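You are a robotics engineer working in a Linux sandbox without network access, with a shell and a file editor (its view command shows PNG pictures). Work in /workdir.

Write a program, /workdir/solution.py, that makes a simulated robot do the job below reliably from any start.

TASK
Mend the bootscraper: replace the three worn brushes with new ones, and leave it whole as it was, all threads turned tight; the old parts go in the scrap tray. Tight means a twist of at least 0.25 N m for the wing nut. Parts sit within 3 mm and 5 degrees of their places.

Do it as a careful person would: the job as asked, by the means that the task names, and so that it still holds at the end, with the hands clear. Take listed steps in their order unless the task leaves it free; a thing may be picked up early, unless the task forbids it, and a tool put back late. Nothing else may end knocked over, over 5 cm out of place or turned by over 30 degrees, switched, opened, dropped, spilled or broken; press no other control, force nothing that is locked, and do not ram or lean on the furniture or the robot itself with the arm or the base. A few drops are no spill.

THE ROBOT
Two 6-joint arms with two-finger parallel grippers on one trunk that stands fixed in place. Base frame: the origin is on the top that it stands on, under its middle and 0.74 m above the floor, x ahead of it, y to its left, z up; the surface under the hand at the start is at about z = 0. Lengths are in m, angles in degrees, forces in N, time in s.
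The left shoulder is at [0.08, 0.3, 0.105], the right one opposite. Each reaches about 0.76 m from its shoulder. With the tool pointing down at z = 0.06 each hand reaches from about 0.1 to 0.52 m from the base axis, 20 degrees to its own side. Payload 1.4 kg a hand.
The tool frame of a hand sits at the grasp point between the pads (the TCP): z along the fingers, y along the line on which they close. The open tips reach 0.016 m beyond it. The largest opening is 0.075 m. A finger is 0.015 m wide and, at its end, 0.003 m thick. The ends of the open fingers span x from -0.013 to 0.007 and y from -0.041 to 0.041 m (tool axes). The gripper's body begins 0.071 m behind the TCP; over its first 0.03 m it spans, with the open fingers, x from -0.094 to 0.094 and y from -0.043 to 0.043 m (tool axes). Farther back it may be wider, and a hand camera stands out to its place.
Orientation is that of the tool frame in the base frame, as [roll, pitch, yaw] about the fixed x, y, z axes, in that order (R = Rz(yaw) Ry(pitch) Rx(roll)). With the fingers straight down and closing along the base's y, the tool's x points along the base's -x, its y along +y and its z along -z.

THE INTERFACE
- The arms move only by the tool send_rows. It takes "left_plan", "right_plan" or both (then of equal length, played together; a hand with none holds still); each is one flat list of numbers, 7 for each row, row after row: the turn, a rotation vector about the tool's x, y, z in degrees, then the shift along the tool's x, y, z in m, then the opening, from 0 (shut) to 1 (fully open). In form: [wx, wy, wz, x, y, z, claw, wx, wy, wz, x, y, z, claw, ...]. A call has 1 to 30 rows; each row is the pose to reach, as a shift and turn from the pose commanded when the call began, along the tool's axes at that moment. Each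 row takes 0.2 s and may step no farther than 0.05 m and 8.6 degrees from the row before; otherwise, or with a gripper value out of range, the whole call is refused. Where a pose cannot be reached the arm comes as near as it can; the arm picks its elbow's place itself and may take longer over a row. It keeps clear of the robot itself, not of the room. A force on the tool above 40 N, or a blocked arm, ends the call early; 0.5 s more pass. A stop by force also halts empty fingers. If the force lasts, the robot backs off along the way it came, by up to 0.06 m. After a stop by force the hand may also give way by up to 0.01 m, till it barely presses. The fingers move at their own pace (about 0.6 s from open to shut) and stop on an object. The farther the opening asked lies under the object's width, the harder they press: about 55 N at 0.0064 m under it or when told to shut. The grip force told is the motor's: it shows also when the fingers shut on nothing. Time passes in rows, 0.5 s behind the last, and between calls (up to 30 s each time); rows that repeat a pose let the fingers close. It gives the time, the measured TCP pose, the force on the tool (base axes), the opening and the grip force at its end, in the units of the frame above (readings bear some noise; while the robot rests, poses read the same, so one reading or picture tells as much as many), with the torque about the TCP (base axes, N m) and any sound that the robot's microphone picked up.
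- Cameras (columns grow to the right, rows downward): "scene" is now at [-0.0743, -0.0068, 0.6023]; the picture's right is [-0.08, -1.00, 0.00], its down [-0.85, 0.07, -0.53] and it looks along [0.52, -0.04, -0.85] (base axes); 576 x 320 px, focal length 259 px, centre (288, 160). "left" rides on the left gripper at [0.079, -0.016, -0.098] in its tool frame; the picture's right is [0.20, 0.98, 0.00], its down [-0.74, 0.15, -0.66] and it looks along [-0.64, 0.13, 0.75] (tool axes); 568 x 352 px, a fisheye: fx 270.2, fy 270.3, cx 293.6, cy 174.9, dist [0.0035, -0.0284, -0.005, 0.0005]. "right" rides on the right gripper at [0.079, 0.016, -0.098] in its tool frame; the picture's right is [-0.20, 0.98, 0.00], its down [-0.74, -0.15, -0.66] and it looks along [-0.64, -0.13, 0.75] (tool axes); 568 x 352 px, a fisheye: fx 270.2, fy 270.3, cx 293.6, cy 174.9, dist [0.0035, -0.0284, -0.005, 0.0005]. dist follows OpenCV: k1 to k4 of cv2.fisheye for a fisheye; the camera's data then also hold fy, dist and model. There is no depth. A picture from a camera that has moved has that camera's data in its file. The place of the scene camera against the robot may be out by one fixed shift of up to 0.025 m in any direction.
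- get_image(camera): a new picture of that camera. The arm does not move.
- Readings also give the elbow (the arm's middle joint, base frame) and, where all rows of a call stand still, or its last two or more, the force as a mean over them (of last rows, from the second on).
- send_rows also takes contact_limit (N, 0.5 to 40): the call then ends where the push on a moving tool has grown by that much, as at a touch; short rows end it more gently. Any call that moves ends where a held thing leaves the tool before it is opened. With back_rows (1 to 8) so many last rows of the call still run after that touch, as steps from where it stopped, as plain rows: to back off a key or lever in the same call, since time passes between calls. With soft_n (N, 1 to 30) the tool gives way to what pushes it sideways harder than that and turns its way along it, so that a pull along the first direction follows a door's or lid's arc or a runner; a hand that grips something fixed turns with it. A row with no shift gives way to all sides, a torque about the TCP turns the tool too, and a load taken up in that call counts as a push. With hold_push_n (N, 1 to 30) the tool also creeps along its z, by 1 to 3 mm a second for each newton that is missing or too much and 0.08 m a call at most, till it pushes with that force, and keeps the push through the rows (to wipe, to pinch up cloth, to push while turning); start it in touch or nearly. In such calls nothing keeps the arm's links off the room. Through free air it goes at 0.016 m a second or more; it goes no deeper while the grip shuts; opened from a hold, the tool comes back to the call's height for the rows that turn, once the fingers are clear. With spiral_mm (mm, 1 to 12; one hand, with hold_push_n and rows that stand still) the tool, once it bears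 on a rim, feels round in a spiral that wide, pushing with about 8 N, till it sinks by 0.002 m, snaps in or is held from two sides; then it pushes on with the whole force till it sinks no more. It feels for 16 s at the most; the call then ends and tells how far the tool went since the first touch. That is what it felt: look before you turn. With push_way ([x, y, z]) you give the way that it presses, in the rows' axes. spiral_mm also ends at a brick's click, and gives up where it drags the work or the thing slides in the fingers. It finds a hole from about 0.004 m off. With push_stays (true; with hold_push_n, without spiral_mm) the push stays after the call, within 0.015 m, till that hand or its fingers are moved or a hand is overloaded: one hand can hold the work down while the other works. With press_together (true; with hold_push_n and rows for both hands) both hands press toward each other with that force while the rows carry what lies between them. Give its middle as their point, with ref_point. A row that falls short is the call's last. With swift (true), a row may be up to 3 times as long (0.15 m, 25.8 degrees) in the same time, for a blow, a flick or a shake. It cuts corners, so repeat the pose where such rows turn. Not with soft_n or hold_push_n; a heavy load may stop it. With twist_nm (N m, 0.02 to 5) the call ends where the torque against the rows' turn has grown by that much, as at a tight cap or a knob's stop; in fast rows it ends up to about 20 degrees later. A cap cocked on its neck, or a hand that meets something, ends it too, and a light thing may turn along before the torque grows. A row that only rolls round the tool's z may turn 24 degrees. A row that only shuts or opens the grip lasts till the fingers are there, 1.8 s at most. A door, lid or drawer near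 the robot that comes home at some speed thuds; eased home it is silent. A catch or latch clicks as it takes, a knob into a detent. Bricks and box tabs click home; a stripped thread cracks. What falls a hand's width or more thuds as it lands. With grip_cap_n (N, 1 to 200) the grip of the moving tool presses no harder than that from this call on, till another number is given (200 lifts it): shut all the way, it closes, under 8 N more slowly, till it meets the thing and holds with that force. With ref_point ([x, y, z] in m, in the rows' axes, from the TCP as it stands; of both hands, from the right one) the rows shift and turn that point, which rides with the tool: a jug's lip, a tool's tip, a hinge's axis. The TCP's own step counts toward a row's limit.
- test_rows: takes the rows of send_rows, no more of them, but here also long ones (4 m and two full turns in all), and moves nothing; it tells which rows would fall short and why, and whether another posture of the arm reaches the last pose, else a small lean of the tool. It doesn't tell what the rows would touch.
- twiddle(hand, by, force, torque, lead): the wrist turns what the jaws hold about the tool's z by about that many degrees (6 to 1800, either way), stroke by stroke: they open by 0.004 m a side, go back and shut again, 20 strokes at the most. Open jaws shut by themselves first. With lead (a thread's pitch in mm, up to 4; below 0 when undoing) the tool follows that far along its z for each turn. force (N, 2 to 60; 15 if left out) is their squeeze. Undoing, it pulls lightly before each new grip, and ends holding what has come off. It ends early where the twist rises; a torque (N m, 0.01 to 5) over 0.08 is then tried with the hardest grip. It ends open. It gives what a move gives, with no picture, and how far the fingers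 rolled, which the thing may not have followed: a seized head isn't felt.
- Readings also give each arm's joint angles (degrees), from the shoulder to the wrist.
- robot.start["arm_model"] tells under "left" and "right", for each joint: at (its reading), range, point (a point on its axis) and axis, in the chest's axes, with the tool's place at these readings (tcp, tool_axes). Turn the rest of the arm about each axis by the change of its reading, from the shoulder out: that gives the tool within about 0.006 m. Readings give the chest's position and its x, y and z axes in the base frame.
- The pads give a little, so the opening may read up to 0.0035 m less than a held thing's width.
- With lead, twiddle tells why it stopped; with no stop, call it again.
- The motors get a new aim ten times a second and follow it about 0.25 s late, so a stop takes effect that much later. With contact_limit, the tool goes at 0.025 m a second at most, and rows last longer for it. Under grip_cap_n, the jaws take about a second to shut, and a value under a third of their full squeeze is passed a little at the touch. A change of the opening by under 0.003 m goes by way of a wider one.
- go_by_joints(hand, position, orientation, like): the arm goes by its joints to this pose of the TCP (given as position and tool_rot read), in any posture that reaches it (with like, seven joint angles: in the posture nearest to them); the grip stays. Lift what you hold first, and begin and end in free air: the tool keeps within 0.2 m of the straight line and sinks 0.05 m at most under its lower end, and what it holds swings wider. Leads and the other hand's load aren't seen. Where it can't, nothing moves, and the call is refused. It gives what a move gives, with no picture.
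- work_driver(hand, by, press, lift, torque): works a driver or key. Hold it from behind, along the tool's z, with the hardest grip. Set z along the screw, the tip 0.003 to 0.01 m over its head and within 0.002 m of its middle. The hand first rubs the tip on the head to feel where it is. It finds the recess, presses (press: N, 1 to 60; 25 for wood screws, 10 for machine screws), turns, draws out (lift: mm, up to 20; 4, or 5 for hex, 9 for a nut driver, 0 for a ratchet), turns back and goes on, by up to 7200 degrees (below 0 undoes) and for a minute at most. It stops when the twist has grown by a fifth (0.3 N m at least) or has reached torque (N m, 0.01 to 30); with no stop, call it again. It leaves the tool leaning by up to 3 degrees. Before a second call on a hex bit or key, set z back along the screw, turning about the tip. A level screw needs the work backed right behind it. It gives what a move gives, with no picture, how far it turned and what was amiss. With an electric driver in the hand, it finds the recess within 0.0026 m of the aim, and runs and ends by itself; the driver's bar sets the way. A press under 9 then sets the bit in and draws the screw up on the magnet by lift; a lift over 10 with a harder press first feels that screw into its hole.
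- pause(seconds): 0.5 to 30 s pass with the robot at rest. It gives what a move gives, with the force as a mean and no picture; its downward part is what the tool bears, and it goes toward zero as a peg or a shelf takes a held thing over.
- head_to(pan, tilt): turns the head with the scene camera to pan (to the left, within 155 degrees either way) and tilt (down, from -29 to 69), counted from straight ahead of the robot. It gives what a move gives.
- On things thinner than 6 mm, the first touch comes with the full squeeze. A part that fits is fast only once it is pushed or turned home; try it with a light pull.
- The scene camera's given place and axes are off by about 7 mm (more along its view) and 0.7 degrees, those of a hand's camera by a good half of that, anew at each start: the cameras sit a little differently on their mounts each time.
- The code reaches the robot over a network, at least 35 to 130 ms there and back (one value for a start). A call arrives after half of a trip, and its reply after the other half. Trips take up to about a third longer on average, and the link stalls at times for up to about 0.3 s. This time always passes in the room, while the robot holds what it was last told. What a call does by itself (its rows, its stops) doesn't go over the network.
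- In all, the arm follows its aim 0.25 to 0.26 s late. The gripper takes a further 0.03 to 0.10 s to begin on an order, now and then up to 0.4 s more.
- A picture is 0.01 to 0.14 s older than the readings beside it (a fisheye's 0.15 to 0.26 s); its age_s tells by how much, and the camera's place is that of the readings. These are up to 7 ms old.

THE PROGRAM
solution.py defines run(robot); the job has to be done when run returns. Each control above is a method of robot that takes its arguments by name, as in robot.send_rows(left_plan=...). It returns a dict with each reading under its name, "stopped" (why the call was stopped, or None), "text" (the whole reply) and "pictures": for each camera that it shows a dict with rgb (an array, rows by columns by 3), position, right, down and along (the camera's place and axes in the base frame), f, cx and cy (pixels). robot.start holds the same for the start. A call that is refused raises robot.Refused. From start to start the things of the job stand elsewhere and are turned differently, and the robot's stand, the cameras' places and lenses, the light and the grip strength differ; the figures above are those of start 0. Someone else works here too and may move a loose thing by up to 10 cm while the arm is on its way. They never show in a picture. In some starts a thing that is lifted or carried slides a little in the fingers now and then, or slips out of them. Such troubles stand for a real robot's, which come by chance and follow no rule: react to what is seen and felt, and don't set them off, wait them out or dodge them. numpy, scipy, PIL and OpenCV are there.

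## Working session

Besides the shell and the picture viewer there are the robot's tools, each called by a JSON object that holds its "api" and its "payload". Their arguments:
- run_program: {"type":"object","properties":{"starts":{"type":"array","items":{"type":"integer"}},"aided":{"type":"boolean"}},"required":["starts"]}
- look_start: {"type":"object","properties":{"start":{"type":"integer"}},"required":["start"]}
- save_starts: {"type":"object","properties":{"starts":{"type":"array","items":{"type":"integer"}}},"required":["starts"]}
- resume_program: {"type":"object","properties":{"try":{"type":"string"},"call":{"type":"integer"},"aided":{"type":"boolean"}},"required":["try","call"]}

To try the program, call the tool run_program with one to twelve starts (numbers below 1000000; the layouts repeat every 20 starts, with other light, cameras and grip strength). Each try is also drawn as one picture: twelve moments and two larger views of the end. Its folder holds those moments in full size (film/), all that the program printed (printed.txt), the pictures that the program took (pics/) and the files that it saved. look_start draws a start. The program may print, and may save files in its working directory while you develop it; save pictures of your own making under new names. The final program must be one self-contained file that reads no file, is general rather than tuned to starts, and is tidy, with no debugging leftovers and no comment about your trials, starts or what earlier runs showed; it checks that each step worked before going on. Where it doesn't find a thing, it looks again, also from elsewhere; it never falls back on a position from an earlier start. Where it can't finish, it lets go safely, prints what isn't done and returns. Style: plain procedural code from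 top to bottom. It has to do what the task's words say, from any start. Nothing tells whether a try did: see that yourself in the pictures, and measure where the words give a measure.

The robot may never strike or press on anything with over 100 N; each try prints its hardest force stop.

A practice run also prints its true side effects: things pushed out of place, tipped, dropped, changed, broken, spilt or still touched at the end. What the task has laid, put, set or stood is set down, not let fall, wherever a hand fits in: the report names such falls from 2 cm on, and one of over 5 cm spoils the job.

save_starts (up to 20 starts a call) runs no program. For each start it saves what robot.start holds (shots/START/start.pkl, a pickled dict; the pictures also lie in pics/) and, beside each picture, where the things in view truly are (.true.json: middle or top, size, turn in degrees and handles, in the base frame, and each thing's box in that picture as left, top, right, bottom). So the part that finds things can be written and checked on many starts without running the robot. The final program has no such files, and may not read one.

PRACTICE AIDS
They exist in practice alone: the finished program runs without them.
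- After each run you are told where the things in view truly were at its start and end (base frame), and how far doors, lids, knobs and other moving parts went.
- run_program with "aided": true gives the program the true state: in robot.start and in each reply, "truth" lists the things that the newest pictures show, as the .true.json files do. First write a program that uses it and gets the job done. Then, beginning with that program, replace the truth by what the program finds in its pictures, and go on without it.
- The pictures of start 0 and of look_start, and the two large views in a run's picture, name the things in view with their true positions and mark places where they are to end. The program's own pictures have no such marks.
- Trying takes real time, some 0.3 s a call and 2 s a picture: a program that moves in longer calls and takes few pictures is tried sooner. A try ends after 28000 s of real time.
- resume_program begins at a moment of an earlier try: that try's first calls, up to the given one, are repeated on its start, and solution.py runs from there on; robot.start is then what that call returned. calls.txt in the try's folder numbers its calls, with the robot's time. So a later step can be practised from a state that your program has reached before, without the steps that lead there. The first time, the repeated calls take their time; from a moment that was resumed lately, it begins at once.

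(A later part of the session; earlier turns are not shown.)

```bash
cd /workdir/runs; awk '/^STEP 8/,0' 008_start0/log.txt | grep -v -E "TEST|  see |lookouts| travel " | cut -c1-200 | head -330
```

```text
STEP 8 call 195 bring ('worn brush 1', 'tray') cpu 27
GRIP worn brush 1 right [-0.003  0.     0.02 ] lean 10 0
t344 c198 r [ 251.7 -176.   106.6] yaw 88.9 z [ -0.1 -10.1] lag [-0.1 -0.4  0.7 -0.7 -0.2  0.5] F [-1.4 -2.8 -1.1] Mz -0.07 gap 49.8 0.1   
PHOTO 26 right
   fit 1.00 surprise 10.9 [0.8 4.1 0.8] [ 0.2 -0.2  0.6]
t346 c200 r [ 322.5 -115.4   78.3] yaw 89.2 z [ 0. 10.] lag [ 0.2 -0.4  0.3  0.7  0.3  0.6] F [-3.9 -2.6 -1.6] Mz -0.08 gap 49.8 0.1   
PHOTO 27 right
   fit 1.00 surprise 1.0 [ 1.2 -0.4  0.3] [-0.1 -0.2 -0. ]
t347 c202 r [ 323.7 -117.6   28.9] yaw 89.1 z [ 0.2 10. ] lag [ 0.1 -0.6 -0.5  0.6 -0.4  0.1] F [0.1 0.9 2.5] Mz -0.03 gap 49.8 0.0   
t349 c203 r [ 323.  -117.9   28.2] yaw 89.1 z [ 0.1 10. ] lag [ 0.1 -0.7 -0.3  0.5 -0.4  0.1] F [-0.4  0.7  1.9] Mz 0.0 gap 39.1 54.5   
      TRUE worn brush 1 [ 323. -108.   27.] -90.0 0 est-true [ 0.1 -5.7  0. ] -0.9 base [0.385, -0.108] -90.0 est-true [ 0.1 -6.7]
t350 c204 r [ 323.3 -118.4   55.9] yaw 89.0 z [0.  9.9] lag [-0.   0.9  0.8 -0.5 -0.3  0.1] F [ 0.   1.1 -3.2] Mz 0.01 gap 39.1 54.2   
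      TRUE worn brush 1 [ 323. -108.   54.] -90.0 0 est-true [ 0.3 -6.2  0.7] -1.0 base [0.385, -0.108] -90.0 est-true [ 0.1 -6.7]
t355 c206 r [ 463.1 -481.   105.9] yaw 89.6 z [  0.3 -10.3] lag [ 0.4 -0.1 -0.7  0.5  0.1  0.4] F [-0.9 -0.3  1.5] Mz -0.04 gap 39.1 55.0   
PHOTO 28 right
  load 0.00 [0. 0. 0.] [ 0. -0.  0.] sd [5. 1. 4.]
   fit 0.95 surprise 9.5 [-2.4 -5.5  0. ] [-0.6  0.2 -0.5]
t356 c208 r [ 460.4 -421.8   71.4] yaw 89.5 z [0.3 9.6] lag [ 0.4 -0.6 -0.2 -0.4  0.2 -0.2] F [ 0.1 -1.2  0.5] Mz 0.02 gap 39.1 54.9   
t358 c209 r [ 458.1 -421.5   19.9] yaw 89.3 z [-0.9  9.9] lag [ 0.3 -0.8 -0.9  0.6  0.8  0.3] F [-3.2  1.3  2.9] Mz -0.03 gap 39.1 54.5   
      TRUE worn brush 1 [ 464. -407.   23.] -90.0 1 est-true [ -5.8 -10.3  -4.4] -0.5 base [0.385, -0.108] -90.0 est-true [-0.8 -6. ]
  short -4.4
t359 c210 r [ 457.4 -421.3   20.1] yaw 89.4 z [-1.   9.9] lag [ 0.3 -0.5 -0.1 -0.2  0.4  0.3] F [-2.8  0.4 -0.4] Mz -0.03 gap 39.1 55.2   
t360 c211 r [ 457.8 -421.8   20.1] yaw 89.3 z [-0.9  9.9] lag [ 0.2 -0.5 -0.2 -0.3  0.4  0.3] F [0.2 1.  0.8] Mz -0.04 gap 52.2 0.1   
      TRUE worn brush 1 [ 463. -407.   23.] -90.0 0 est-true [ -2.2 -10.6   0. ] -0.6 base [0.385, -0.108] -90.0 est-true [-0.8 -6. ]
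t361 c212 r [ 457.8 -421.4   65.4] yaw 89.2 z [-1.4 10.1] lag [ 0.3  1.2  0.5 -0.5  0.4  0.4] F [-2.9  1.2 -2. ] Mz 0.01 gap 52.2 0.1   
PHOTO 29 right
      TRUE worn brush 1 [ 463. -407.   23.] -90.0 0 est-true [ -2.2 -10.6   0. ] -0.6 base [0.385, -0.108] -90.0 est-true [-0.8 -6. ]
STEP 9 call 213 bring ('worn brush 2', 'tray') cpu 29
GRIP worn brush 2 right [0.017 0.    0.02 ] lean 10 0
t366 c216 r [ 312.  -153.9  109.5] yaw 89.5 z [-0.1 -9.9] lag [ 0.3 -0.6 -0.7  0.7 -0.5 -0.2] F [ 0.8 -0.2  2.4] Mz 0.03 gap 50.2 0.1   
PHOTO 30 right
   fit 0.99 surprise 4.5 [-0.3  2.8  0.1] [ 0.3 -0.   0.3]
t367 c218 r [381.  -94.   77.1] yaw 89.4 z [ 0.3 10.3] lag [ 0.6 -1.1  1.6 -0.3  0.4  0.8] F [-3.5 -1.9 -1.2] Mz -0.06 gap 50.2 0.1   
PHOTO 31 right
   fit 1.00 surprise 0.3 [-0.3  0.3 -0.3] [0.1 0.1 0. ]
t369 c220 r [384.1 -96.1  28.7] yaw 89.2 z [ 0.3 10.1] lag [ 0.3 -0.8 -0.3  0.2 -0.2  0.5] F [-1.5  0.1  1.4] Mz -0.06 gap 50.2 0.1   
t370 c221 r [384.3 -96.4  28.5] yaw 89.2 z [ 0.4 10. ] lag [ 0.3 -0.8 -0.2  0.1 -0.   0.5] F [-0.8 -0.2  3.4] Mz 0.0 gap 39.1 54.7   
      TRUE worn brush 2 [ 385. -108.   27.] -90.0 0 est-true [-0.9 -5.5 -0. ] -0.9 base [0.385, -0.108] -90.0 est-true [-0.9 -5.5]
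t372 c222 r [384.1 -97.5  54.7] yaw 89.1 z [0.2 9.9] lag [ 0.1  0.9  1.1 -0.8 -0.1  0.2] F [ 0.5  1.2 -2. ] Mz -0.01 gap 39.1 55.2   
t373 c223 r [344.7 -96.6  51.6] yaw 89.2 z [-0.   9.7] lag [-0.2  1.3 -0.4  0.2 -0.3 -0.5] F [ 4.7  2.1 -1.2] Mz 0.06 gap 39.1 54.7   
      TRUE worn brush 2 [ 346. -110.   49.] -90.0 1 est-true [-1.5 -3.8  1.2] -0.8 base [0.385, -0.108] -90.0 est-true [-0.9 -5.5]
t378 c225 r [ 396.2 -461.3  105.3] yaw 89.3 z [ 0.1 -9.9] lag [ 0.  -0.1 -0.7  0.6 -0.4  0.2] F [0.9 0.5 1.1] Mz -0.02 gap 39.1 54.5   
PHOTO 32 right
  load 0.00 [-0.  0.  0.] [ 0.  0. -0.] sd [5. 1. 4.]
   fit 0.66 surprise 7.3 [-1.1 -4.   0.4] [-0.4  0.1 -0. ]
t379 c227 r [ 395.1 -401.1   70.5] yaw 89.5 z [0.1 9.6] lag [-0.1 -0.4 -0.3 -0.4  0.3 -0.2] F [ 1.1 -0.9  1.1] Mz 0.0 gap 39.1 54.6   
t381 c228 r [ 392.  -401.    21.4] yaw 89.3 z [-0.8 10. ] lag [ 0.2 -0.8 -0.8  0.6  0.6  0.3] F [-1.1  0.9  2.7] Mz -0.01 gap 39.1 55.2   
      TRUE worn brush 2 [ 397. -411.   23.] -90.0 1 est-true [-5.2 -7.1 -3. ] -0.6 base [0.385, -0.108] -90.0 est-true [-1.2 -5.6]
  short -3.1
t381 c229 r [ 391.2 -401.7   22. ] yaw 89.2 z [-0.9 10. ] lag [ 0.1 -0.5 -0.2 -0.1  0.4  0.2] F [-1.1  1.8  1.3] Mz -0.02 gap 39.1 54.6   
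t382 c230 r [ 391.5 -401.4   22. ] yaw 89.2 z [-0.9 10. ] lag [ 0.1 -0.5 -0.3 -0.1  0.4  0.3] F [ 0.  -0.8  0.1] Mz 0.0 gap 52.2 0.1   
      TRUE worn brush 2 [ 397. -411.   23.] -90.0 0 est-true [-2.  -6.8  0. ] -0.5 base [0.385, -0.108] -90.0 est-true [-1.2 -5.6]
t384 c231 r [ 391.9 -400.1   69.8] yaw 89.2 z [-1.2 10.2] lag [ 0.3  0.9  0.4 -0.3  0.2  0.4] F [ 3.4 -0.8 -0.7] Mz -0.04 gap 52.2 0.2   
PHOTO 33 right
      TRUE worn brush 2 [ 397. -411.   23.] -90.0 0 est-true [-2.  -6.8  0. ] -0.5 base [0.385, -0.108] -90.0 est-true [-1.2 -5.6]
STEP 10 call 232 bring ('worn brush 3', 'tray') cpu 32
GRIP worn brush 3 right [-0.003  0.     0.02 ] lean 10 0
t388 c235 r [ 304.4 -173.4  108.8] yaw 89.7 z [ 0.  -9.9] lag [ 0.3 -0.5 -0.8  0.6 -0.3 -0.2] F [0.1 1.3 1.3] Mz -0.01 gap 50.2 0.0   
PHOTO 34 right
   fit 0.95 surprise 1.0 [-0.2  1.3  0.1] [0.1 0.  0.2]
t390 c237 r [ 443.6 -114.    77.6] yaw 89.6 z [ 0.3 10.1] lag [ 0.6 -0.9  1.2 -0.2  0.4  0.6] F [-6.8 -1.7 -0.9] Mz -0.02 gap 50.2 0.1   
PHOTO 35 right
   fit 1.00 surprise 1.1 [0.7 0.3 0.4] [ 0.2 -0.1 -0. ]
t391 c239 r [ 445.4 -116.    29. ] yaw 89.4 z [ 0.4 10.2] lag [ 0.4 -0.8 -0.1  0.2  0.3  0.4] F [-0.4  0.7  1.2] Mz -0.05 gap 50.2 0.1   
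t393 c240 r [ 445.4 -116.1   28.7] yaw 89.3 z [ 0.3 10.2] lag [ 0.3 -0.8 -0.2  0.2  0.2  0.4] F [-0.7  0.4  3. ] Mz 0.02 gap 39.1 54.8   
      TRUE worn brush 3 [ 447. -108.   27.] -90.0 0 est-true [-1.6 -6.2  0. ] -0.7 base [0.385, -0.108] -90.0 est-true [-1.2 -5.4]
t394 c241 r [ 446.9 -116.1   56.4] yaw 89.3 z [ 0.2 10.1] lag [ 0.2  1.3  0.1 -0.2  0.2  0.2] F [ 4.   2.3 -0.8] Mz 0.03 gap 39.1 55.0   
      TRUE worn brush 3 [ 448. -107.   53.] -90.0 0 est-true [-1.  -7.2  1.7] -0.7 base [0.385, -0.108] -90.0 est-true [-1.2 -5.4]
t401 c243 r [ 331.6 -345.2  155.8] yaw -83.0 z [-0.2 10. ] lag [ 0.5  1.  -0.4 -0.6  0.7 -0.4] F [ 2.8 -1.2  0.3] Mz 0.07 gap 39.1 55.2   
t402 c244 r [ 331.5 -354.   105.6] yaw -90.0 z [ 0.2 10. ] lag [ 0.5 -0.2 -0.6  0.3  0.7 -0.5] F [0.3 0.1 0.5] Mz 0.0 gap 39.1 55.1   
PHOTO 36 right
  load 0.00 [ 0.  0. -0.] [-0. -0.  0.] sd [5. 1. 4.]
   fit 0.56 surprise 7.6 [0.6 3.6 0.2] [ 0.4 -0.1 -0. ]
  spots []
  spots []
t406 c246 r [ 201.3 -442.4  148.2] yaw -45.0 z [-0.  -0.1] lag [ 0.1  1.1 -0.4 -1.1 -0.2  0.2] F [ 2.7 -1.   0.5] Mz -0.09 gap 39.1 54.9   
PHOTO 37 scene
  spots [('0.42', array([ 391., -418.,    0.]), -1)]
   fit 1.00 surprise 0.0 [ 0. -0.  0.] [-0.  0.  0.]
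   fit 0.68 surprise 1.2 [3.7 0.9 0.6] [-0.2  0.1  0.6]
TROUBLE the tray was not at its place
t409 c249 r [ 330.8 -355.1  104.5] yaw -90.1 z [-0.1 10.1] lag [-0.4 -0.1  0.5  0.4  0.8 -0.7] F [-3.2  1.3 -1.6] Mz 0.05 gap 39.1 54.4   
PHOTO 38 right
  load 0.00 [-0.  0.  0.] [-0.  0.  0.] sd [5. 1. 4.]
   fit 0.77 surprise 52.4 [-7.5  6.  -3.1] [ 0.6  0.8 -0.1]
t410 c251 r [ 325.2 -411.8   67.1] yaw -90.2 z [-0.9 -9.6] lag [-0.4  1.  -0.4  0.4 -0.2 -0.6] F [1.1 0.4 1. ] Mz 0.01 gap 39.1 54.9   
t412 c252 r [ 322.9 -411.8   24.4] yaw -90.3 z [ -1.7 -10.4] lag [-0.  -0.9 -1.3  1.7  0.1 -0. ] F [-1.  -0.1  6.2] Mz 0.01 gap 39.1 54.3   
      TRUE worn brush 3 [ 327. -407.   23.] 90.0 0 est-true [-4.2 -6.8 -0.3] -0.6 base [0.385, -0.108] -90.0 est-true [-0.6 -4.7]
  short -0.3
t413 c253 r [ 322.6 -412.3   24.7] yaw -90.3 z [ -1.8 -10.4] lag [-0.1 -0.4 -0.5  0.4  0.1 -0.1] F [-2.6  1.   1.8] Mz 0.0 gap 39.1 54.4   
t414 c254 r [ 322.8 -411.8   24.4] yaw -90.3 z [ -1.8 -10.3] lag [-0.1 -0.4 -0.5  0.4  0.  -0. ] F [-1.1  0.   0.9] Mz 0.0 gap 52.2 0.0   
      TRUE worn brush 3 [ 327. -407.   23.] 90.0 0 est-true [ 0.9 -7.5  0. ] -0.6 base [0.385, -0.108] -90.0 est-true [-0.6 -4.7]
t415 c255 r [ 323.5 -411.2   73.1] yaw -90.2 z [ -2.2 -10.1] lag [ 0.1  1.   0.2 -0.2  0.1  0.1] F [-0.8  0.3 -3.5] Mz -0.03 gap 52.2 0.2   
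PHOTO 39 right
      TRUE worn brush 3 [ 327. -407.   23.] 90.0 0 est-true [ 0.9 -7.5  0. ] -0.6 base [0.385, -0.108] -90.0 est-true [-0.6 -4.7]
STEP 11 call 256 bring ('new brush 2', 'base') cpu 37
t418 c257 r [ 201.5 -440.4  149. ] yaw -45.1 z [-0.1 -0. ] lag [ 0.4  0.8  0.4 -0.6  0.5  0.6] F [-0.1  1.2 -2.2] Mz -0.08 gap 52.2 0.0   
GRIP new brush 2 left [-0.003  0.     0.02 ] lean 10 0
t421 c260 l [ 20.8 114.6  48.2] yaw 0.8 z [-9.9 -0. ] lag [ 0.1  0.4 -0.8 -0.2  0.5 -0.1] F [ 1.  -1.5  1. ] Mz -0.02 gap 50.0 0.1   
PHOTO 40 left
  spots [('0.37', array([138., 119.,   0.]), -2)]
   fit 1.00 surprise 0.0 [ 0. -0.  0.] [-0. -0. -0.]
   fit 0.94 surprise 0.5 [ 0.4 -0.6 -2.3] [-0.6 -0.4  1.6]
t423 c262 l [134.4 121.6  70.7] yaw -0.2 z [ 9.9 -0.2] lag [ 0.1  0.5  0.6  0.2 -0.5  0.2] F [-0.6 -1.2 -1.4] Mz 0.03 gap 50.0 0.1   
PHOTO 41 left
   fit 0.00 surprise 0.0 [-0. -0. -0.] [-0.  0. -0.]
t425 c264 l [132.6 120.8  22. ] yaw -0.4 z [9.8 0.1] lag [ 0.2 -0.4 -1.1  1.2 -0.4  0.1] F [2.3 0.4 6.9] Mz -0.05 gap 49.8 0.0   
t426 c265 l [133.3 119.7  21.8] yaw -0.2 z [ 9.9 -0.2] lag [ 0.2 -0.4 -1.1  0.8 -0.4  0.2] F [-1.  -0.2  7.5] Mz 0.02 gap 39.1 54.6   
      TRUE new brush 2 [144. 121.  19.] -178.0 0 est-true [-7.2 -1.4  0. ] -2.2 base [0.385, -0.108] -90.0 est-true [-0.6 -4.7]
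t427 c266 l [133.  121.3  36.7] yaw -0.2 z [9.7 0.1] lag [-0.   0.6  0.7 -0.  -0.4  0. ] F [ 0.5 -0.8 -2.9] Mz -0.02 gap 39.1 54.6   
      TRUE new brush 2 [143. 122.  33.] -178.0 0 est-true [-6.4 -0.7  0.9] -2.2 base [0.385, -0.108] -90.0 est-true [-0.6 -4.7]
t431 c268 l [160.    2.3  39.6] yaw -89.9 z [  0.  -10.2] lag [-0.2 -0.2  0.6  0.1  0.3  0.4] F [-1.4  3.7 -0.6] Mz 0.12 gap 39.1 54.7   
t432 c269 l [158.8   5.   23.2] yaw -89.9 z [-0.1 -9.9] lag [ 0.2 -1.5 -0.8  0.7  0.2  0.4] F [-1.1 -0.8  7.7] Mz 0.01 gap 39.1 55.7   
      TRUE new brush 2 [162.   2.  19.] 92.0 1 est-true [-3.2 -0.6  1.4] -2.0 base [0.385, -0.108] -90.0 est-true [-0.6 -4.7]
  short 1.5
t432 c270 l [159.3   5.3  23.7] yaw -89.8 z [-0.1 -9.9] lag [ 0.1 -0.5 -0.3 -0.2  0.1  0.2] F [-0.5  0.3  1.3] Mz 0.0 gap 39.1 55.2   
t434 c271 l [159.2   5.2  23.6] yaw -89.8 z [-0.1 -9.9] lag [ 0.1 -0.5 -0.3 -0.2  0.1  0.3] F [-1.1  0.6  0.5] Mz 0.0 gap 52.2 0.1   
      TRUE new brush 2 [163.   2.  19.] 92.0 0 est-true [-4.2 -0.6  0. ] -2.0 base [0.385, -0.108] -90.0 est-true [-0.6 -4.7]
t435 c272 l [159.4   7.1  72.5] yaw -89.8 z [-0.2 -9.3] lag [ 0.   0.7  0.5 -0.   0.2  0.2] F [ 0.3  0.6 -1.9] Mz 0.03 gap 52.2 0.0   
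PHOTO 42 left
      TRUE new brush 2 [163.   2.  19.] 92.0 0 est-true [-4.2 -0.6  0. ] -2.0 base [0.385, -0.108] -90.0 est-true [-0.6 -4.7]
t439 c274 l [199.2 329.1 151.1] yaw 11.9 z [-0.   0.2] lag [ 0.7  0.3 -0.6 -0.1 -0.2 -0.1] F [ 1.3 -2.2 -0.3] Mz -0.02 gap 52.2 0.0   
GRIP new brush 2 right [ 0.003 -0.     0.02 ] lean 10 0
t445 c277 r [228.6  -2.9  50.2] yaw 119.7 z [ 4.9 -8.6] lag [ 0.1 -0.8 -0.1  0.3 -0.4  0.6] F [-0.9 -2.9  0.3] Mz -0.01 gap 50.2 0.1   
PHOTO 43 right
  spots [('0.43', array([159.,   5.,   0.]), -90)]
   fit 1.00 surprise 0.0 [0. 0. 0.] [-0.  0.  0.]
   fit 0.60 surprise 0.3 [ 4.1 -0.3  0.1] [-0.  -0.   1.5]
t447 c279 r [158.3  -3.6  68.2] yaw 91.8 z [-0.7  9.6] lag [-0.4  0.7 -0.3  0.5  0.1 -0.7] F [2.5 4.5 1.2] Mz 0.04 gap 50.2 0.0   
PHOTO 44 right
   fit 0.00 surprise 0.0 [-0.  0.  0.] [-0.  0. -0.]
t449 c281 r [157.1  -4.   24. ] yaw 91.8 z [-0.3  9.8] lag [-0.  -1.1 -0.7  1.4 -0.3 -0.4] F [ 0.8 -0.1  6.2] Mz 0.07 gap 50.2 0.1   
t450 c282 r [156.3  -4.3  24.1] yaw 91.6 z [-0.6  9.8] lag [-0.1 -1.2 -0.7  1.5 -0.6 -0.2] F [-0.5  0.8  5.7] Mz -0.02 gap 39.1 54.6   
      TRUE new brush 2 [158.   2.  19.] 92.0 0 est-true [-1.8 -1.6  0. ] -0.3 base [0.385, -0.108] -90.0 est-true [-0.6 -4.6]
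t451 c283 r [155.9  -6.9  38.5] yaw 91.5 z [-0.8  9.3] lag [-0.2  0.7  0.9  0.  -0.4 -0.3] F [ 0.5  0.  -2.7] Mz 0.0 gap 39.1 54.8   
      TRUE new brush 2 [157.  -1.  32.] 92.0 1 est-true [-1.3 -1.2  1.3] -0.4 base [0.385, -0.108] -90.0 est-true [-0.6 -4.6]
t455 c285 r [ 306.7 -176.2  123.6] yaw 89.7 z [ -0.7 -10.5] lag [ 0.2  0.6  0.3 -0.5 -0.5  0. ] F [-3.1 -1.5 -3.2] Mz -0.03 gap 39.1 55.2   
PHOTO 45 right
  load 1.00 [-0.  -0.1  1.3] [ 0.  -2.  -0.1] sd [5.  0.4 3.3]
   fit 1.00 surprise 1.3 [-0.  -1.4 -0.1] [-0.2  0.  -0.1]
t458 c287 r [ 445.7 -119.7   64. ] yaw 89.5 z [ 0.5 12.1] lag [ 0.3 -1.   0.6 -0.3  0.3  0.2] F [-3.8 -1.4 -1.3] Mz -0.04 gap 39.1 55.1   
PHOTO 46 right
   fit 1.00 surprise 0.3 [-0.4  0.5  0. ] [0.1 0.1 0.1]
t459 c289 r [ 444.9 -117.2   50.5] yaw 89.9 z [ 0.1 12.2] lag [-0.1 -0.6  0.2  0.2  0.1  0. ] F [-0.3 -0.2 -0.3] Mz -0.03 gap 39.1 54.9   
      TRUE new brush 2 [ 446. -106.   53.] 90.0 3 est-true [-1.3 -5.7 -6. ] -0.2 base [0.385, -0.108] -90.0 est-true [-0.6 -4.8]
t460 c290 r [ 446.2 -119.2   33.3] yaw 89.6 z [-0.  11.7] lag [ 0.3 -0.5 -0.7  0.7 -0.3 -0.5] F [-1.8 -0.5  1.6] Mz 0.05 gap 39.1 55.0   
      TRUE new brush 2 [ 446. -106.   36.] 90.0 3 est-true [ 0.1 -7.7 -6.2] -0.5 base [0.385, -0.108] -90.0 est-true [-0.6 -4.8]
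  sunk 11.2
t461 c291 r [ 446.  -119.1   30.7] yaw 89.5 z [-0.1 12.1] lag [ 0.2 -1.4 -0.9  0.4 -0.6 -0.4] F [2.7 0.7 5.6] Mz 0.02 gap 39.1 54.3   
      TRUE new brush 2 [ 446. -106.   34.] 90.0 4 est-true [-0.1 -7.6 -6.9] -0.6 base [0.385, -0.108] -90.0 est-true [-0.6 -4.8]
  short 0.1
t462 c292 r [ 446.  -119.4   31.3] yaw 89.5 z [ 0. 12.] lag [ 0.1 -0.6 -0.1 -0.5 -0.3 -0.3] F [2.1 1.  3. ] Mz 0.04 gap 39.1 54.9   
t463 c293 r [ 446.  -119.4   31.2] yaw 89.5 z [-0.1 12. ] lag [ 0.2 -0.5 -0.3 -0.3 -0.3 -0.3] F [-0.9 -1.4  0.3] Mz 0.03 gap 52.2 0.1   
      TRUE new brush 2 [ 446. -106.   34.] 90.0 4 est-true [ 0.4 -7.6 -7. ] -0.7 base [0.385, -0.108] -90.0 est-true [-0.6 -4.8]
t464 c294 r [ 446.6 -120.3   77.7] yaw 89.2 z [-0.6 11.7] lag [ 0.   1.2  0.2 -0.2 -0.3 -0.3] F [-2.8 -0.7 -3.4] Mz 0.02 gap 52.2 0.0   
PHOTO 47 right
      TRUE new brush 2 [ 446. -106.   34.] 90.0 4 est-true [ 0.4 -7.6 -7. ] -0.7 base [0.385, -0.108] -90.0 est-true [-0.6 -4.8]
STEP 12 call 295 bring ('new brush 3', 'base') cpu 43
t470 c296 r [ 200.5 -440.3  149.6] yaw -44.4 z [-0.  -0.1] lag [ 0.4  0.6 -0.5 -0.5 -0.2 -0.7] F [ 2.8 -1.7  2.2] Mz -0.01 gap 52.2 0.1   
GRIP new brush 3 left [-0.003  0.     0.02 ] lean 10 0
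t474 c299 l [248.5 205.4  50.9] yaw -58.6 z [-5.3  8.5] lag [-0.5 -0.5 -0.7  0.7 -0.4  0.3] F [0.9 0.5 2.5] Mz 0.07 gap 50.0 0.2   
PHOTO 48 left
  spots [('0.50', array([312., 206.,   0.]), -90)]
   fit 1.00 surprise 0.0 [-0. -0.  0.] [ 0. -0.  0.]
   fit 0.96 surprise 0.2 [-0.2 -0.   0.7] [ 0.3 -0.4  0.3]
< truncated lines 166-191 >
...9] yaw 91.4 z [-0.5  9.8] lag [-0.2  0.9 -0.7  0.4  0.1 -0.5] F [2.  3.4 1.1] Mz 0.07 gap 50.2 0.0   
PHOTO 52 right
   fit 0.96 surprise 0.6 [0.2 1.2 0. ] [ 0.1 -0.  -0.2]
t501 c320 r [155.3  17.   24.8] yaw 91.2 z [-0.6  9.9] lag [ 0.3 -0.9 -1.1  1.6 -0.7 -0.3] F [0.  0.1 1.2] Mz 0.0 gap 50.2 0.0  stopped in row 4 (right hand): the force on the tool passed its limit at
TROUBLE the fingers did not get down beside the new brush 3
t502 c321 r [158.3  17.7  25.2] yaw 91.2 z [ 0.1 10. ] lag [-0.1  0.1 -0.2 -0.1  0.6 -0.2] F [-0.7  0.4  0.5] Mz 0.0 gap 60.0 0.1   {'stops so far': '1, the hardest at 40 N'}
t503 c322 r [158.4  17.6  83.5] yaw 91.3 z [-0.1  9.5] lag [-0.2  1.   0.2 -0.1  0.3 -0.4] F [ 0.3 -0.3 -1.8] Mz 0.05 gap 60.0 0.1   {'stops so far': '1, the hardest at 40 N'}
GRIP new brush 3 right [-0.017  0.     0.02 ] lean 10 0
t506 c326 r [226.8  18.7  50.6] yaw 120.9 z [ 5.3 -8.2] lag [ 0.3 -0.8 -0.2  0.1 -0.4  0.5] F [-0.2  1.2  0.3] Mz -0.06 gap 50.2 0.1   {'stops so far': '1, the hardest at 40 N'}
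PHOTO 53 right
  spots [('0.48', array([157.,   3.,   0.]), -90)]
   fit 1.00 surprise 0.0 [0. 0. 0.] [-0. -0. -0.]
   fit 0.64 surprise 0.3 [3.8 0.1 0. ] [-0.  -0.   1.3]
t508 c328 r [157.8  17.   69. ] yaw 91.5 z [-0.4  9.5] lag [-0.3  1.2 -1.   0.7  0.3 -0.6] F [1.4 2.4 1.6] Mz 0.02 gap 50.2 0.0   {'stops so far': '1, the hardest at 40 N'}
PHOTO 54 right
   fit 0.00 surprise 0.0 [-0.  0.  0.] [ 0. -0. -0.]
t510 c330 r [155.7  16.5  24.4] yaw 91.3 z [-0.4  9.7] lag [-0.1 -0.7 -1.3  1.7 -0.  -0.2] F [ 0.3 -0.5  7.1] Mz 0.08 gap 50.0 0.1   {'stops so far': '1, the hardest at 40 N'}
t511 c331 r [153.6  16.1  24.2] yaw 91.3 z [-0.9  9.6] lag [-0.  -0.7 -1.3  1.9 -0.5 -0.1] F [-0.5  0.9  5.1] Mz 0.04 gap 39.3 55.1   {'stops so far': '1, the hardest at 40 N'}
      TRUE new brush 3 [156.   2.  19.] -87.0 0 est-true [-2.1 -2.6  0. ] -1.6 base [0.385, -0.108] -90.0 est-true [-0.6 -4.8]
t512 c332 r [153.7  15.4  35.1] yaw 91.3 z [-1.2  8.9] lag [-0.1  1.6  0.5 -0.4 -0.3 -0.2] F [-0.3 -0.1 -3.2] Mz 0.03 gap 39.3 54.2   {'stops so far': '1, the hardest at 40 N'}
      TRUE new brush 3 [156.   1.  29.] -87.0 1 est-true [-1.9 -2.3  1.2] -1.5 base [0.385, -0.108] -90.0 est-true [-0.6 -4.8]
t516 c334 r [ 313.2 -155.1  127.2] yaw 59.2 z [-5.2 -8.7] lag [ 0.3 -0.2  0.3 -0.5 -0.5  0.5] F [ 0.8 -0.2 -1.5] Mz -0.04 gap 39.3 54.9   {'stops so far': '1, the hardest at 40 N'}
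PHOTO 55 right
  load 0.00 [0. 0. 0.] [ 0.  0. -0.] sd [5. 1. 4.]
   fit 0.99 surprise 2.6 [-1.5  0.2 -0.3] [-0.1  0.2  0.2]
t518 c336 r [344.6 -95.8  62.6] yaw 89.2 z [-0.2  9.4] lag [-0.4  1.1 -0.6  0.4  0.4  0.4] F [-0.3  0.9 -1.4] Mz -0.1 gap 39.3 54.5   {'stops so far': '1, the hardest at 40 N'}
PHOTO 56 right
   fit 1.00 surprise 1.5 [-0.9  0.9 -0.2] [0.1 0.1 0.2]
t520 c338 r [383.3 -96.7  65.9] yaw 89.3 z [-0.1  9.8] lag [ 0.1 -0.5  0.6 -0.   0.1  0.3] F [-4.  -2.9 -1.7] Mz -0.05 gap 39.3 54.9   {'stops so far': '1, the hardest at 40 N'}
t521 c339 r [383.3 -95.6  52.6] yaw 89.6 z [0.1 9.7] lag [-0.1 -0.5 -0.3  0.5 -0.4 -0.1] F [0.1 0.2 0.5] Mz 0.01 gap 39.3 54.9   {'stops so far': '1, the hardest at 40 N'}
      TRUE new brush 3 [ 384. -104.   54.] -89.0 1 est-true [-0.8 -8.3 -6.5] -1.4 base [0.385, -0.108] -90.0 est-true [-0.8 -4.8]
t522 c340 r [382.3 -97.4  38.3] yaw 89.3 z [-0.1  9.5] lag [ 0.3 -1.  -0.8  1.4 -0.5 -0.3] F [ 0.7 -0.1  3.9] Mz 0.03 gap 39.3 55.4   {'stops so far': '1, the hardest at 40 N'}
      TRUE new brush 3 [ 382. -105.   40.] -89.0 1 est-true [ 0.1 -9.1 -6.8] -1.7 base [0.385, -0.108] -90.0 est-true [-0.8 -4.8]
  sunk 7.8
t523 c341 r [382.2 -97.7  36.4] yaw 89.4 z [-0.3  9.6] lag [ 0.2 -1.8 -1.2  1.4 -0.6 -0.2] F [-0.9 -0.6  6.6] Mz 0.06 gap 39.1 54.7   {'stops so far': '1, the hardest at 40 N'}
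      TRUE new brush 3 [ 382. -106.   38.] -89.0 2 est-true [-0.  -8.4 -6.8] -1.5 base [0.385, -0.108] -90.0 est-true [-0.8 -4.8]
  short 4.2
t524 c342 r [382.3 -98.8  64.3] yaw 89.2 z [-0.5  9.5] lag [ 0.   0.9  0.6 -0.4 -0.4 -0.1] F [ 3.1  2.1 -1.4] Mz 0.0 gap 39.1 54.6   {'stops so far': '1, the hardest at 40 N'}
TROUBLE the new brush 3 did not go down into its place
t528 c345 r [ 314.  -156.1  124.4] yaw 59.5 z [-5.3 -8.9] lag [-0.3  1.   0.7 -1.  -0.3 -0.5] F [ 3.4  1.1 -0.9] Mz 0.03 gap 39.1 55.0   {'stops so far': '1, the hardest at 40 N'}
PHOTO 57 right
  load 0.00 [ 0. -0. -0.] [-0. -0.  0.] sd [5. 1. 4.]
   fit 0.98 surprise 1.1 [-0.8  0.2 -0. ] [-0.   0.1  0.2]
t530 c347 r [343.4 -96.1  62. ] yaw 89.0 z [-0.1  9.5] lag [-0.3  0.9 -0.1  0.1  0.3  0.7] F [ 3.6  1.5 -1.5] Mz -0.02 gap 39.1 54.2   {'stops so far': '1, the hardest at 40 N'}
PHOTO 58 right
   fit 1.00 surprise 1.1 [-0.9  0.7 -0.2] [0.1 0.1 0.1]
t531 c349 r [384.2 -95.8  66.1] yaw 89.3 z [-0.   9.7] lag [ 0.2 -0.2  0.1  0.1  0.3  0.4] F [-3.6 -1.7 -1. ] Mz -0.04 gap 39.1 54.6   {'stops so far': '1, the hardest at 40 N'}
t532 c350 r [385.1 -96.4  52.8] yaw 89.3 z [0.3 9.6] lag [ 0.2 -0.2 -0.7  0.6 -0.3  0.4] F [2.1 2.9 0.6] Mz 0.01 gap 39.1 54.7   {'stops so far': '1, the hardest at 40 N'}
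      TRUE new brush 3 [ 385. -104.   53.] -89.0 2 est-true [-0.1 -9.1 -5.4] -1.7 base [0.385, -0.108] -90.0 est-true [-0.9 -4.8]
t534 c351 r [382.3 -95.8  36.9] yaw 89.4 z [-0.4  9.7] lag [-0.  -0.6 -1.   1.3  0.1  0.3] F [1.3 0.9 5.5] Mz 0.04 gap 39.1 54.4   {'stops so far': '1, the hardest at 40 N'}
      TRUE new brush 3 [ 382. -105.   38.] -89.0 2 est-true [ 0.1 -7.5 -6.3] -1.5 base [0.385, -0.108] -90.0 est-true [-0.9 -4.8]
  sunk 9.3
t534 c352 r [383.4 -96.9  33.9] yaw 89.7 z [-0.3  9.6] lag [ 0.2 -1.4 -1.3  1.  -0.6 -0.1] F [-2.4 -0.7  5. ] Mz 0.03 gap 39.1 54.6   {'stops so far': '1, the hardest at 40 N'}
      TRUE new brush 3 [ 383. -105.   35.] -89.0 4 est-true [ 0.3 -8.6 -6.3] -1.3 base [0.385, -0.108] -90.0 est-true [-0.9 -4.8]
  short 1.7
t535 c353 r [382.8 -96.4  34.8] yaw 89.7 z [-0.2  9.7] lag [ 0.3 -0.6 -0.4  0.1 -0.4 -0. ] F [ 0.4 -0.7  1.6] Mz 0.0 gap 39.1 54.3   {'stops so far': '1, the hardest at 40 N'}
t536 c354 r [383.  -96.6  34.7] yaw 89.7 z [-0.1  9.6] lag [ 0.3 -0.6 -0.4  0.1 -0.3  0. ] F [-0.5  0.1  0.5] Mz -0.01 gap 52.2 0.2   {'stops so far': '1, the hardest at 40 N'}
      TRUE new brush 3 [ 383. -105.   34.] -89.0 4 est-true [ 1.1 -7.8 -7. ] -1.6 base [0.385, -0.108] -90.0 est-true [-0.9 -4.8]
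t538 c355 r [382.7 -96.8  81.9] yaw 89.7 z [-0.4  9.5] lag [ 0.2  0.7  0.9 -0.7 -0.3 -0.1] F [-0.4 -0.9 -2.5] Mz 0.05 gap 52.2 0.0   {'stops so far': '1, the hardest at 40 N'}
PHOTO 59 right
      TRUE new brush 3 [ 383. -105.   34.] -89.0 4 est-true [ 1.1 -7.8 -7. ] -1.6 base [0.385, -0.108] -90.0 est-true [-0.9 -4.8]
STEP 13 call 356 bring ('new brush 1', 'base') cpu 50
t543 c357 r [ 200.3 -439.9  148.9] yaw -44.9 z [-0.1  0. ] lag [ 0.4  0.6 -0.3 -0.5 -0.2 -0.3] F [ 1.1 -1.3  1.5] Mz 0.05 gap 52.2 0.1   {'stops so far': '1, the hardest at 40 N'}
GRIP new brush 1 left [-0.003  0.     0.02 ] lean 10 0
t546 c360 l [474.1 157.   52.4] yaw -0.1 z [-2.4 -3. ] lag [ 0.2  0.1 -1.3  0.4  0.1 -0.8] F [-9.1  2.7 -1.1] Mz -0.03 gap 50.0 0.0   {'stops so far': '1, the hardest at 40 N'}
PHOTO 60 left
  spots [('0.45', array([500., 227.,   0.]), -34)]
   fit 1.00 surprise 0.0 [0. 0. 0.] [-0. -0.  0.]
   fit 1.00 surprise 0.7 [-2.6  1.1 -0.8] [-0.  -0.8  2.8]
t548 c362 l [493.7 227.4  69.1] yaw -31.6 z [ 8.1 -5.3] lag [ 0.9  1.4 -1.2  0.4  0.3  0.7] F [ 0.6 -0.3  0.3] Mz 0.07 gap 50.0 0.0   {'stops so far': '1, the hardest at 40 N'}
PHOTO 61 left
   fit 0.00 surprise 0.0 [ 0. -0.  0.] [-0.  0.  0.]
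t550 c364 l [493.6 227.7  30.7] yaw -32.1 z [ 8.9 -5.4] lag [ 0.9 -1.  -2.1  2.  -0.4  0.3] F [ 4.8 -1.4  8.4] Mz 0.07 gap 49.8 0.1   {'stops so far': '1, the hardest at 40 N'}
TROUBLE the fingers did not get down beside the new brush 1
t551 c365 l [493.7 227.2  31.8] yaw -32.1 z [ 9.  -5.4] lag [ 1.  -1.1 -2.2  2.1 -0.4  0.3] F [ 0.6 -0.4  0.5] Mz 0.01 gap 59.9 0.1   {'stops so far': '1, the hardest at 40 N'}
t553 c366 l [496.2 225.5  94. ] yaw -32.4 z [ 9.4 -5.5] lag [ 0.4 -0.1 -0.6 -0.1 -0.4  0.2] F [-2.7  0.7 -0.8] Mz 0.03 gap 59.9 0.1   {'stops so far': '1, the hardest at 40 N'}
GRIP new brush 1 left [-0.003  0.     0.02 ] lean 10 0
t556 c370 l [455.8 173.2  46.6] yaw -1.8 z [-5.2 -1.4] lag [-0.2 -0.9  0.9 -0.7 -0.5 -0.6] F [2.  0.5 2. ] Mz -0.03 gap 50.0 0.0   {'stops so far': '1, the hardest at 40 N'}
PHOTO 62 left
  spots [('0.40', array([495., 232.,   0.]), -30)]
   fit 1.00 surprise 0.0 [-0.  0.  0.] [-0. -0.  0.]
   fit 0.88 surprise 0.2 [ 2.4  0.8 -0.2] [-0.1  0.2 -0.9]
t558 c372 l [495.9 232.6  66.2] yaw -30.8 z [ 7.7 -5.1] lag [ 0.2  1.5 -1.3  1.1  0.2  0.3] F [ 7.3 -1.   1.7] Mz 0.06 gap 50.0 0.0   {'stops so far': '1, the hardest at 40 N'}
PHOTO 63 left
   fit 0.00 surprise 0.0 [-0.  0. -0.] [ 0. -0. -0.]
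t560 c374 l [496.1 231.4  19.6] yaw -31.0 z [ 8.5 -4.9] lag [ 0.2 -0.3 -0.7  0.5 -0.2  0. ] F [-0.3  0.1  1.1] Mz -0.05 gap 50.0 0.1   {'stops so far': '1, the hardest at 40 N'}
t561 c375 l [496.1 232.3  19. ] yaw -31.0 z [ 8.5 -4.9] lag [ 0.1 -0.3 -0.6  0.4 -0.2 -0.1] F [ 1.8 -0.6  2.8] Mz 0.03 gap 39.1 54.9   {'stops so far': '1, the hardest at 40 N'}
      TRUE new brush 1 [505. 229.  19.] 151.0 0 est-true [-6.8  2.  -0. ] -2.0 base [0.385, -0.108] -90.0 est-true [-0.9 -4.8]
t562 c376 l [493.8 233.5  28.6] yaw -30.8 z [ 7.8 -4.8] lag [-0.1  1.2  1.3 -0.6 -0.2 -0.1] F [-1.7  0.4 -2.8] Mz -0.01 gap 39.1 54.7   {'stops so far': '1, the hardest at 40 N'}
      TRUE new brush 1 [503. 230.  28.] 151.0 1 est-true [-7.1  2.2  0.6] -1.8 base [0.385, -0.108] -90.0 est-true [-0.9 -4.8]
t568 c378 l [252.  -49.   73.3] yaw -90.4 z [1.2 7.7] lag [ 0.3 -0.6  0.6 -0.6  0.1  0.4] F [-1.8  3.4 -0.5] Mz -0.02 gap 39.1 55.0   {'stops so far': '1, the hardest at 40 N'}
PHOTO 64 left
  load 0.00 [-0. -0. -0.] [-0.  0. -0.] sd [5. 1. 4.]
   fit 1.00 surprise 1.9 [-2.6  9.9 -0.6] [ 0.3  0.5 -0.5]
t570 c380 l [ 322.9 -104.3   57. ] yaw -90.5 z [-0.2 -9.6] lag [ 0.1  1.2 -0.5  0.6  0.3  0.1] F [ 5.1 -8.3  0.9] Mz 0.05 gap 39.1 55.0   {'stops so far': '1, the hardest at 40 N'}
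PHOTO 65 left
   fit 1.00 surprise 1.1 [-2.2 -1.4 -0.2] [-0.   0.4 -0.1]
t572 c382 l [ 321.3 -105.1   43.1] yaw -90.6 z [-0.3 -9.4] lag [-0.2  1.1 -0.   0.4  0.4 -0.3] F [ 5.4 -7.8  2. ] Mz -0.02 gap 39.1 55.2   {'stops so far': '1, the hardest at 40 N'}
      TRUE new brush 1 [ 323. -105.   38.] 91.0 2 est-true [-1.7 -2.6  5.1] -1.7 base [0.385, -0.108] -90.0 est-true [-1.  -1.1]
t573 c383 l [ 322.7 -103.7   41.2] yaw -90.5 z [  0.2 -10.3] lag [ 0.  -0.8 -1.   1.6  0.4 -0. ] F [ 2.8 -5.8  5.5] Mz -0.04 gap 39.1 55.1   {'stops so far': '1, the hardest at 40 N'}
      TRUE new brush 1 [ 323. -105.   38.] 91.0 2 est-true [-0.3 -1.2  3.2] -1.5 base [0.385, -0.108] -90.0 est-true [-1.  -1.1]
  sunk -0.2
t574 c384 l [ 320.7 -105.1   56.6] yaw -90.7 z [ 0.1 -9.9] lag [-0.1 -0.9  1.2 -0.3  0.4 -0.1] F [-5.5  9.1 -3.4] Mz -0.05 gap 39.1 54.5   {'stops so far': '1, the hardest at 40 N'}
t575 c385 l [ 324.8 -106.8   50.5] yaw -90.6 z [  0.4 -10.4] lag [ 0.2 -0.7 -0.3  0.2  0.4  0.4] F [-0.1  0.5  0.6] Mz 0.05 gap 39.1 54.9   {'stops so far': '1, the hardest at 40 N'}
      TRUE new brush 1 [ 325. -109.   47.] 91.0 2 est-true [-0.2 -0.2  3.5] -1.5 base [0.385, -0.108] -90.0 est-true [-1.  -1.1]
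t576 c386 l [ 322.7 -107.5   30.5] yaw -90.8 z [ -0.4 -10.2] lag [-0.1 -0.5 -0.9  0.6 -0.   0.2] F [ 1.8 -2.7  3.9] Mz 0.0 gap 39.1 54.9   {'stops so far': '1, the hardest at 40 N'}
      TRUE new brush 1 [ 323. -108.   27.] 90.0 0 est-true [-0.4 -2.   3.5] -0.9 base [0.385, -0.108] -90.0 est-true [-1.  -1.1]
  sunk 10.5
t577 c387 l [ 321.6 -107.9   30.7] yaw -90.9 z [ -0.1 -10.2] lag [-0.1 -0.5 -1.8  0.8 -0.4 -0.4] F [ 5.1 -6.7  6.9] Mz -0.07 gap 39.1 55.0   {'stops so far': '1, the hardest at 40 N'}
      TRUE new brush 1 [ 323. -108.   27.] 90.0 0 est-true [-1.5 -2.4  3.7] -0.9 base [0.385, -0.108] -90.0 est-true [-1.  -1.1]
  short 3.7
t578 c388 l [ 322.2 -107.1   30.6] yaw -90.8 z [ -0.2 -10.2] lag [-0.3 -0.5 -0.2 -0.3 -0.5 -0.4] F [-3.1  5.1  0. ] Mz 0.04 gap 39.1 54.9   {'stops so far': '1, the hardest at 40 N'}
t579 c389 l [ 321.8 -107.5   31. ] yaw -90.9 z [ -0.2 -10.2] lag [-0.2 -0.5 -0.4 -0.1 -0.5 -0.4] F [0.6 0.6 0.9] Mz 0.01 gap 52.2 0.0   {'stops so far': '1, the hardest at 40 N'}
      TRUE new brush 1 [ 323. -108.   27.] 90.0 0 est-true [-1.  -0.4  0. ] -0.6 base [0.385, -0.108] -90.0 est-true [-1.  -1.1]
t581 c390 l [ 321.4 -107.2   82. ] yaw -91.0 z [ -0.1 -10.4] lag [-0.2 -1.2  1.6 -1.  -0.4 -0.4] F [-3.9  6.5 -1.9] Mz 0.02 gap 52.2 0.1   {'stops so far': '1, the hardest at 40 N'}
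PHOTO 66 left
      TRUE new brush 1 [ 323. -108.   27.] 90.0 0 est-true [-1.  -0.4  0. ] -0.6 base [0.385, -0.108] -90.0 est-true [-1.  -1.1]
STEP 14 call 391 bring ('left side brush', 'base') cpu 55
t585 c392 l [200.  329.4 151.4] yaw 12.0 z [0.1 0.1] lag [ 0.5  0.4 -0.8 -0.1 -0.3 -0.1] F [0.7 0.1 1.7] Mz -0.01 gap 52.2 0.0   {'stops so far': '1, the hardest at 40 N'}
GRIP left side brush right [-0.004 -0.016  0.046] lean 15 0
t588 c395 r [  63.9 -458.8  126.7] yaw -90.1 z [ 0.1 10.2] lag [ 0.1 -0.1 -0.8 -0.1  0.3 -0.3] F [ 0.9 -0.8  1.4] Mz -0.03 gap 75.0 0.0   {'stops so far': '1, the hardest at 40 N'}
PHOTO 67 right
  spots [('0.72', array([  80., -519.,    0.]), -88)]
   fit 1.00 surprise 0.0 [0. 0. 0.] [0. 0. 0.]
   fit 0.67 surprise 0.7 [-1.9  2.7  0.4] [-0.  -0.  -1.8]
t590 c397 r [  65.7 -512.    97.1] yaw -89.6 z [ -0.  -14.9] lag [-0.5  0.2 -0.4  0.5 -0.3 -0.8] F [-0.9 -3.2  1.8] Mz 0.05 gap 75.0 0.1   {'stops so far': '1, the hardest at 40 N'}
PHOTO 68 right
   fit 0.41 surprise 1.8 [0.1 0.9 0.1] [-0.  -0.  -0.2]
t592 c399 r [  66.7 -512.1   45.7] yaw -89.8 z [  0.1 -14.6] lag [-0.4 -0.4 -0.4  0.5 -0.2 -0.5] F [-1.6  1.1  1.9] Mz 0.11 gap 75.0 0.0   {'stops so far': '1, the hardest at 40 N'}
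t593 c400 r [  67.2 -511.8   45.2] yaw -89.8 z [  0.2 -14.4] lag [-0.3 -0.2 -0.5  0.5 -0.3 -0.4] F [0.1 0.5 1.6] Mz 0.0 gap 55.9 54.6   {'stops so far': '1, the hardest at 40 N'}
      TRUE left side brush [  77. -516.   32.] 1.0 0 est-true [-9.7 -0.6  0. ] 89.2
t594 c401 r [  67.6 -510.9   58.5] yaw -89.9 z [  0.3 -14.3] lag [-0.2  0.8  1.4 -0.3  0.  -0.3] F [ 0.9  1.6 -6.1] Mz -0.07 gap 55.9 54.6   {'stops so far': '1, the hardest at 40 N'}
      TRUE left side brush [  77. -515.   45.] 1.0 0 est-true [-9.3 -0.7  0.2] 89.2
t604 c403 r [277.3  35.2 209.9] yaw -27.4 z [ 1.5 21. ] lag [-0.5 -0.   1.5  0.4  1.  -0.7] F [-4.3 -5.2 -9.1] Mz 0.07 gap 55.9 55.0   {'stops so far': '1, the hardest at 40 N'}
t605 c404 r [321.  118.8 176.2] yaw -27.4 z [ 0.5 20. ] lag [-0.2 -0.3  2.1 -0.3  0.7 -0.5] F [-5.7 -7.5 -8.1] Mz -0.01 gap 55.9 54.8   {'stops so far': '1, the hardest at 40 N'}
PHOTO 69 right
  load 0.67 [2.5 0.4 5.8] [-0.3 -0.5 -0.2] sd [0.4 0.6 0.4]
   fit 0.99 surprise 2.1 [-1.9  0.6 -0.6] [ 0.1  0.2 -0.1]
t609 c406 r [376.2 -21.  155.6] yaw -1.1 z [13.9  0.9] lag [-0.  -0.4  2.2 -0.9 -0.3  0.2] F [-6.2 -4.9 -6.9] Mz -0.03 gap 55.9 54.4   {'stops so far': '1, the hardest at 40 N'}
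PHOTO 70 right
```

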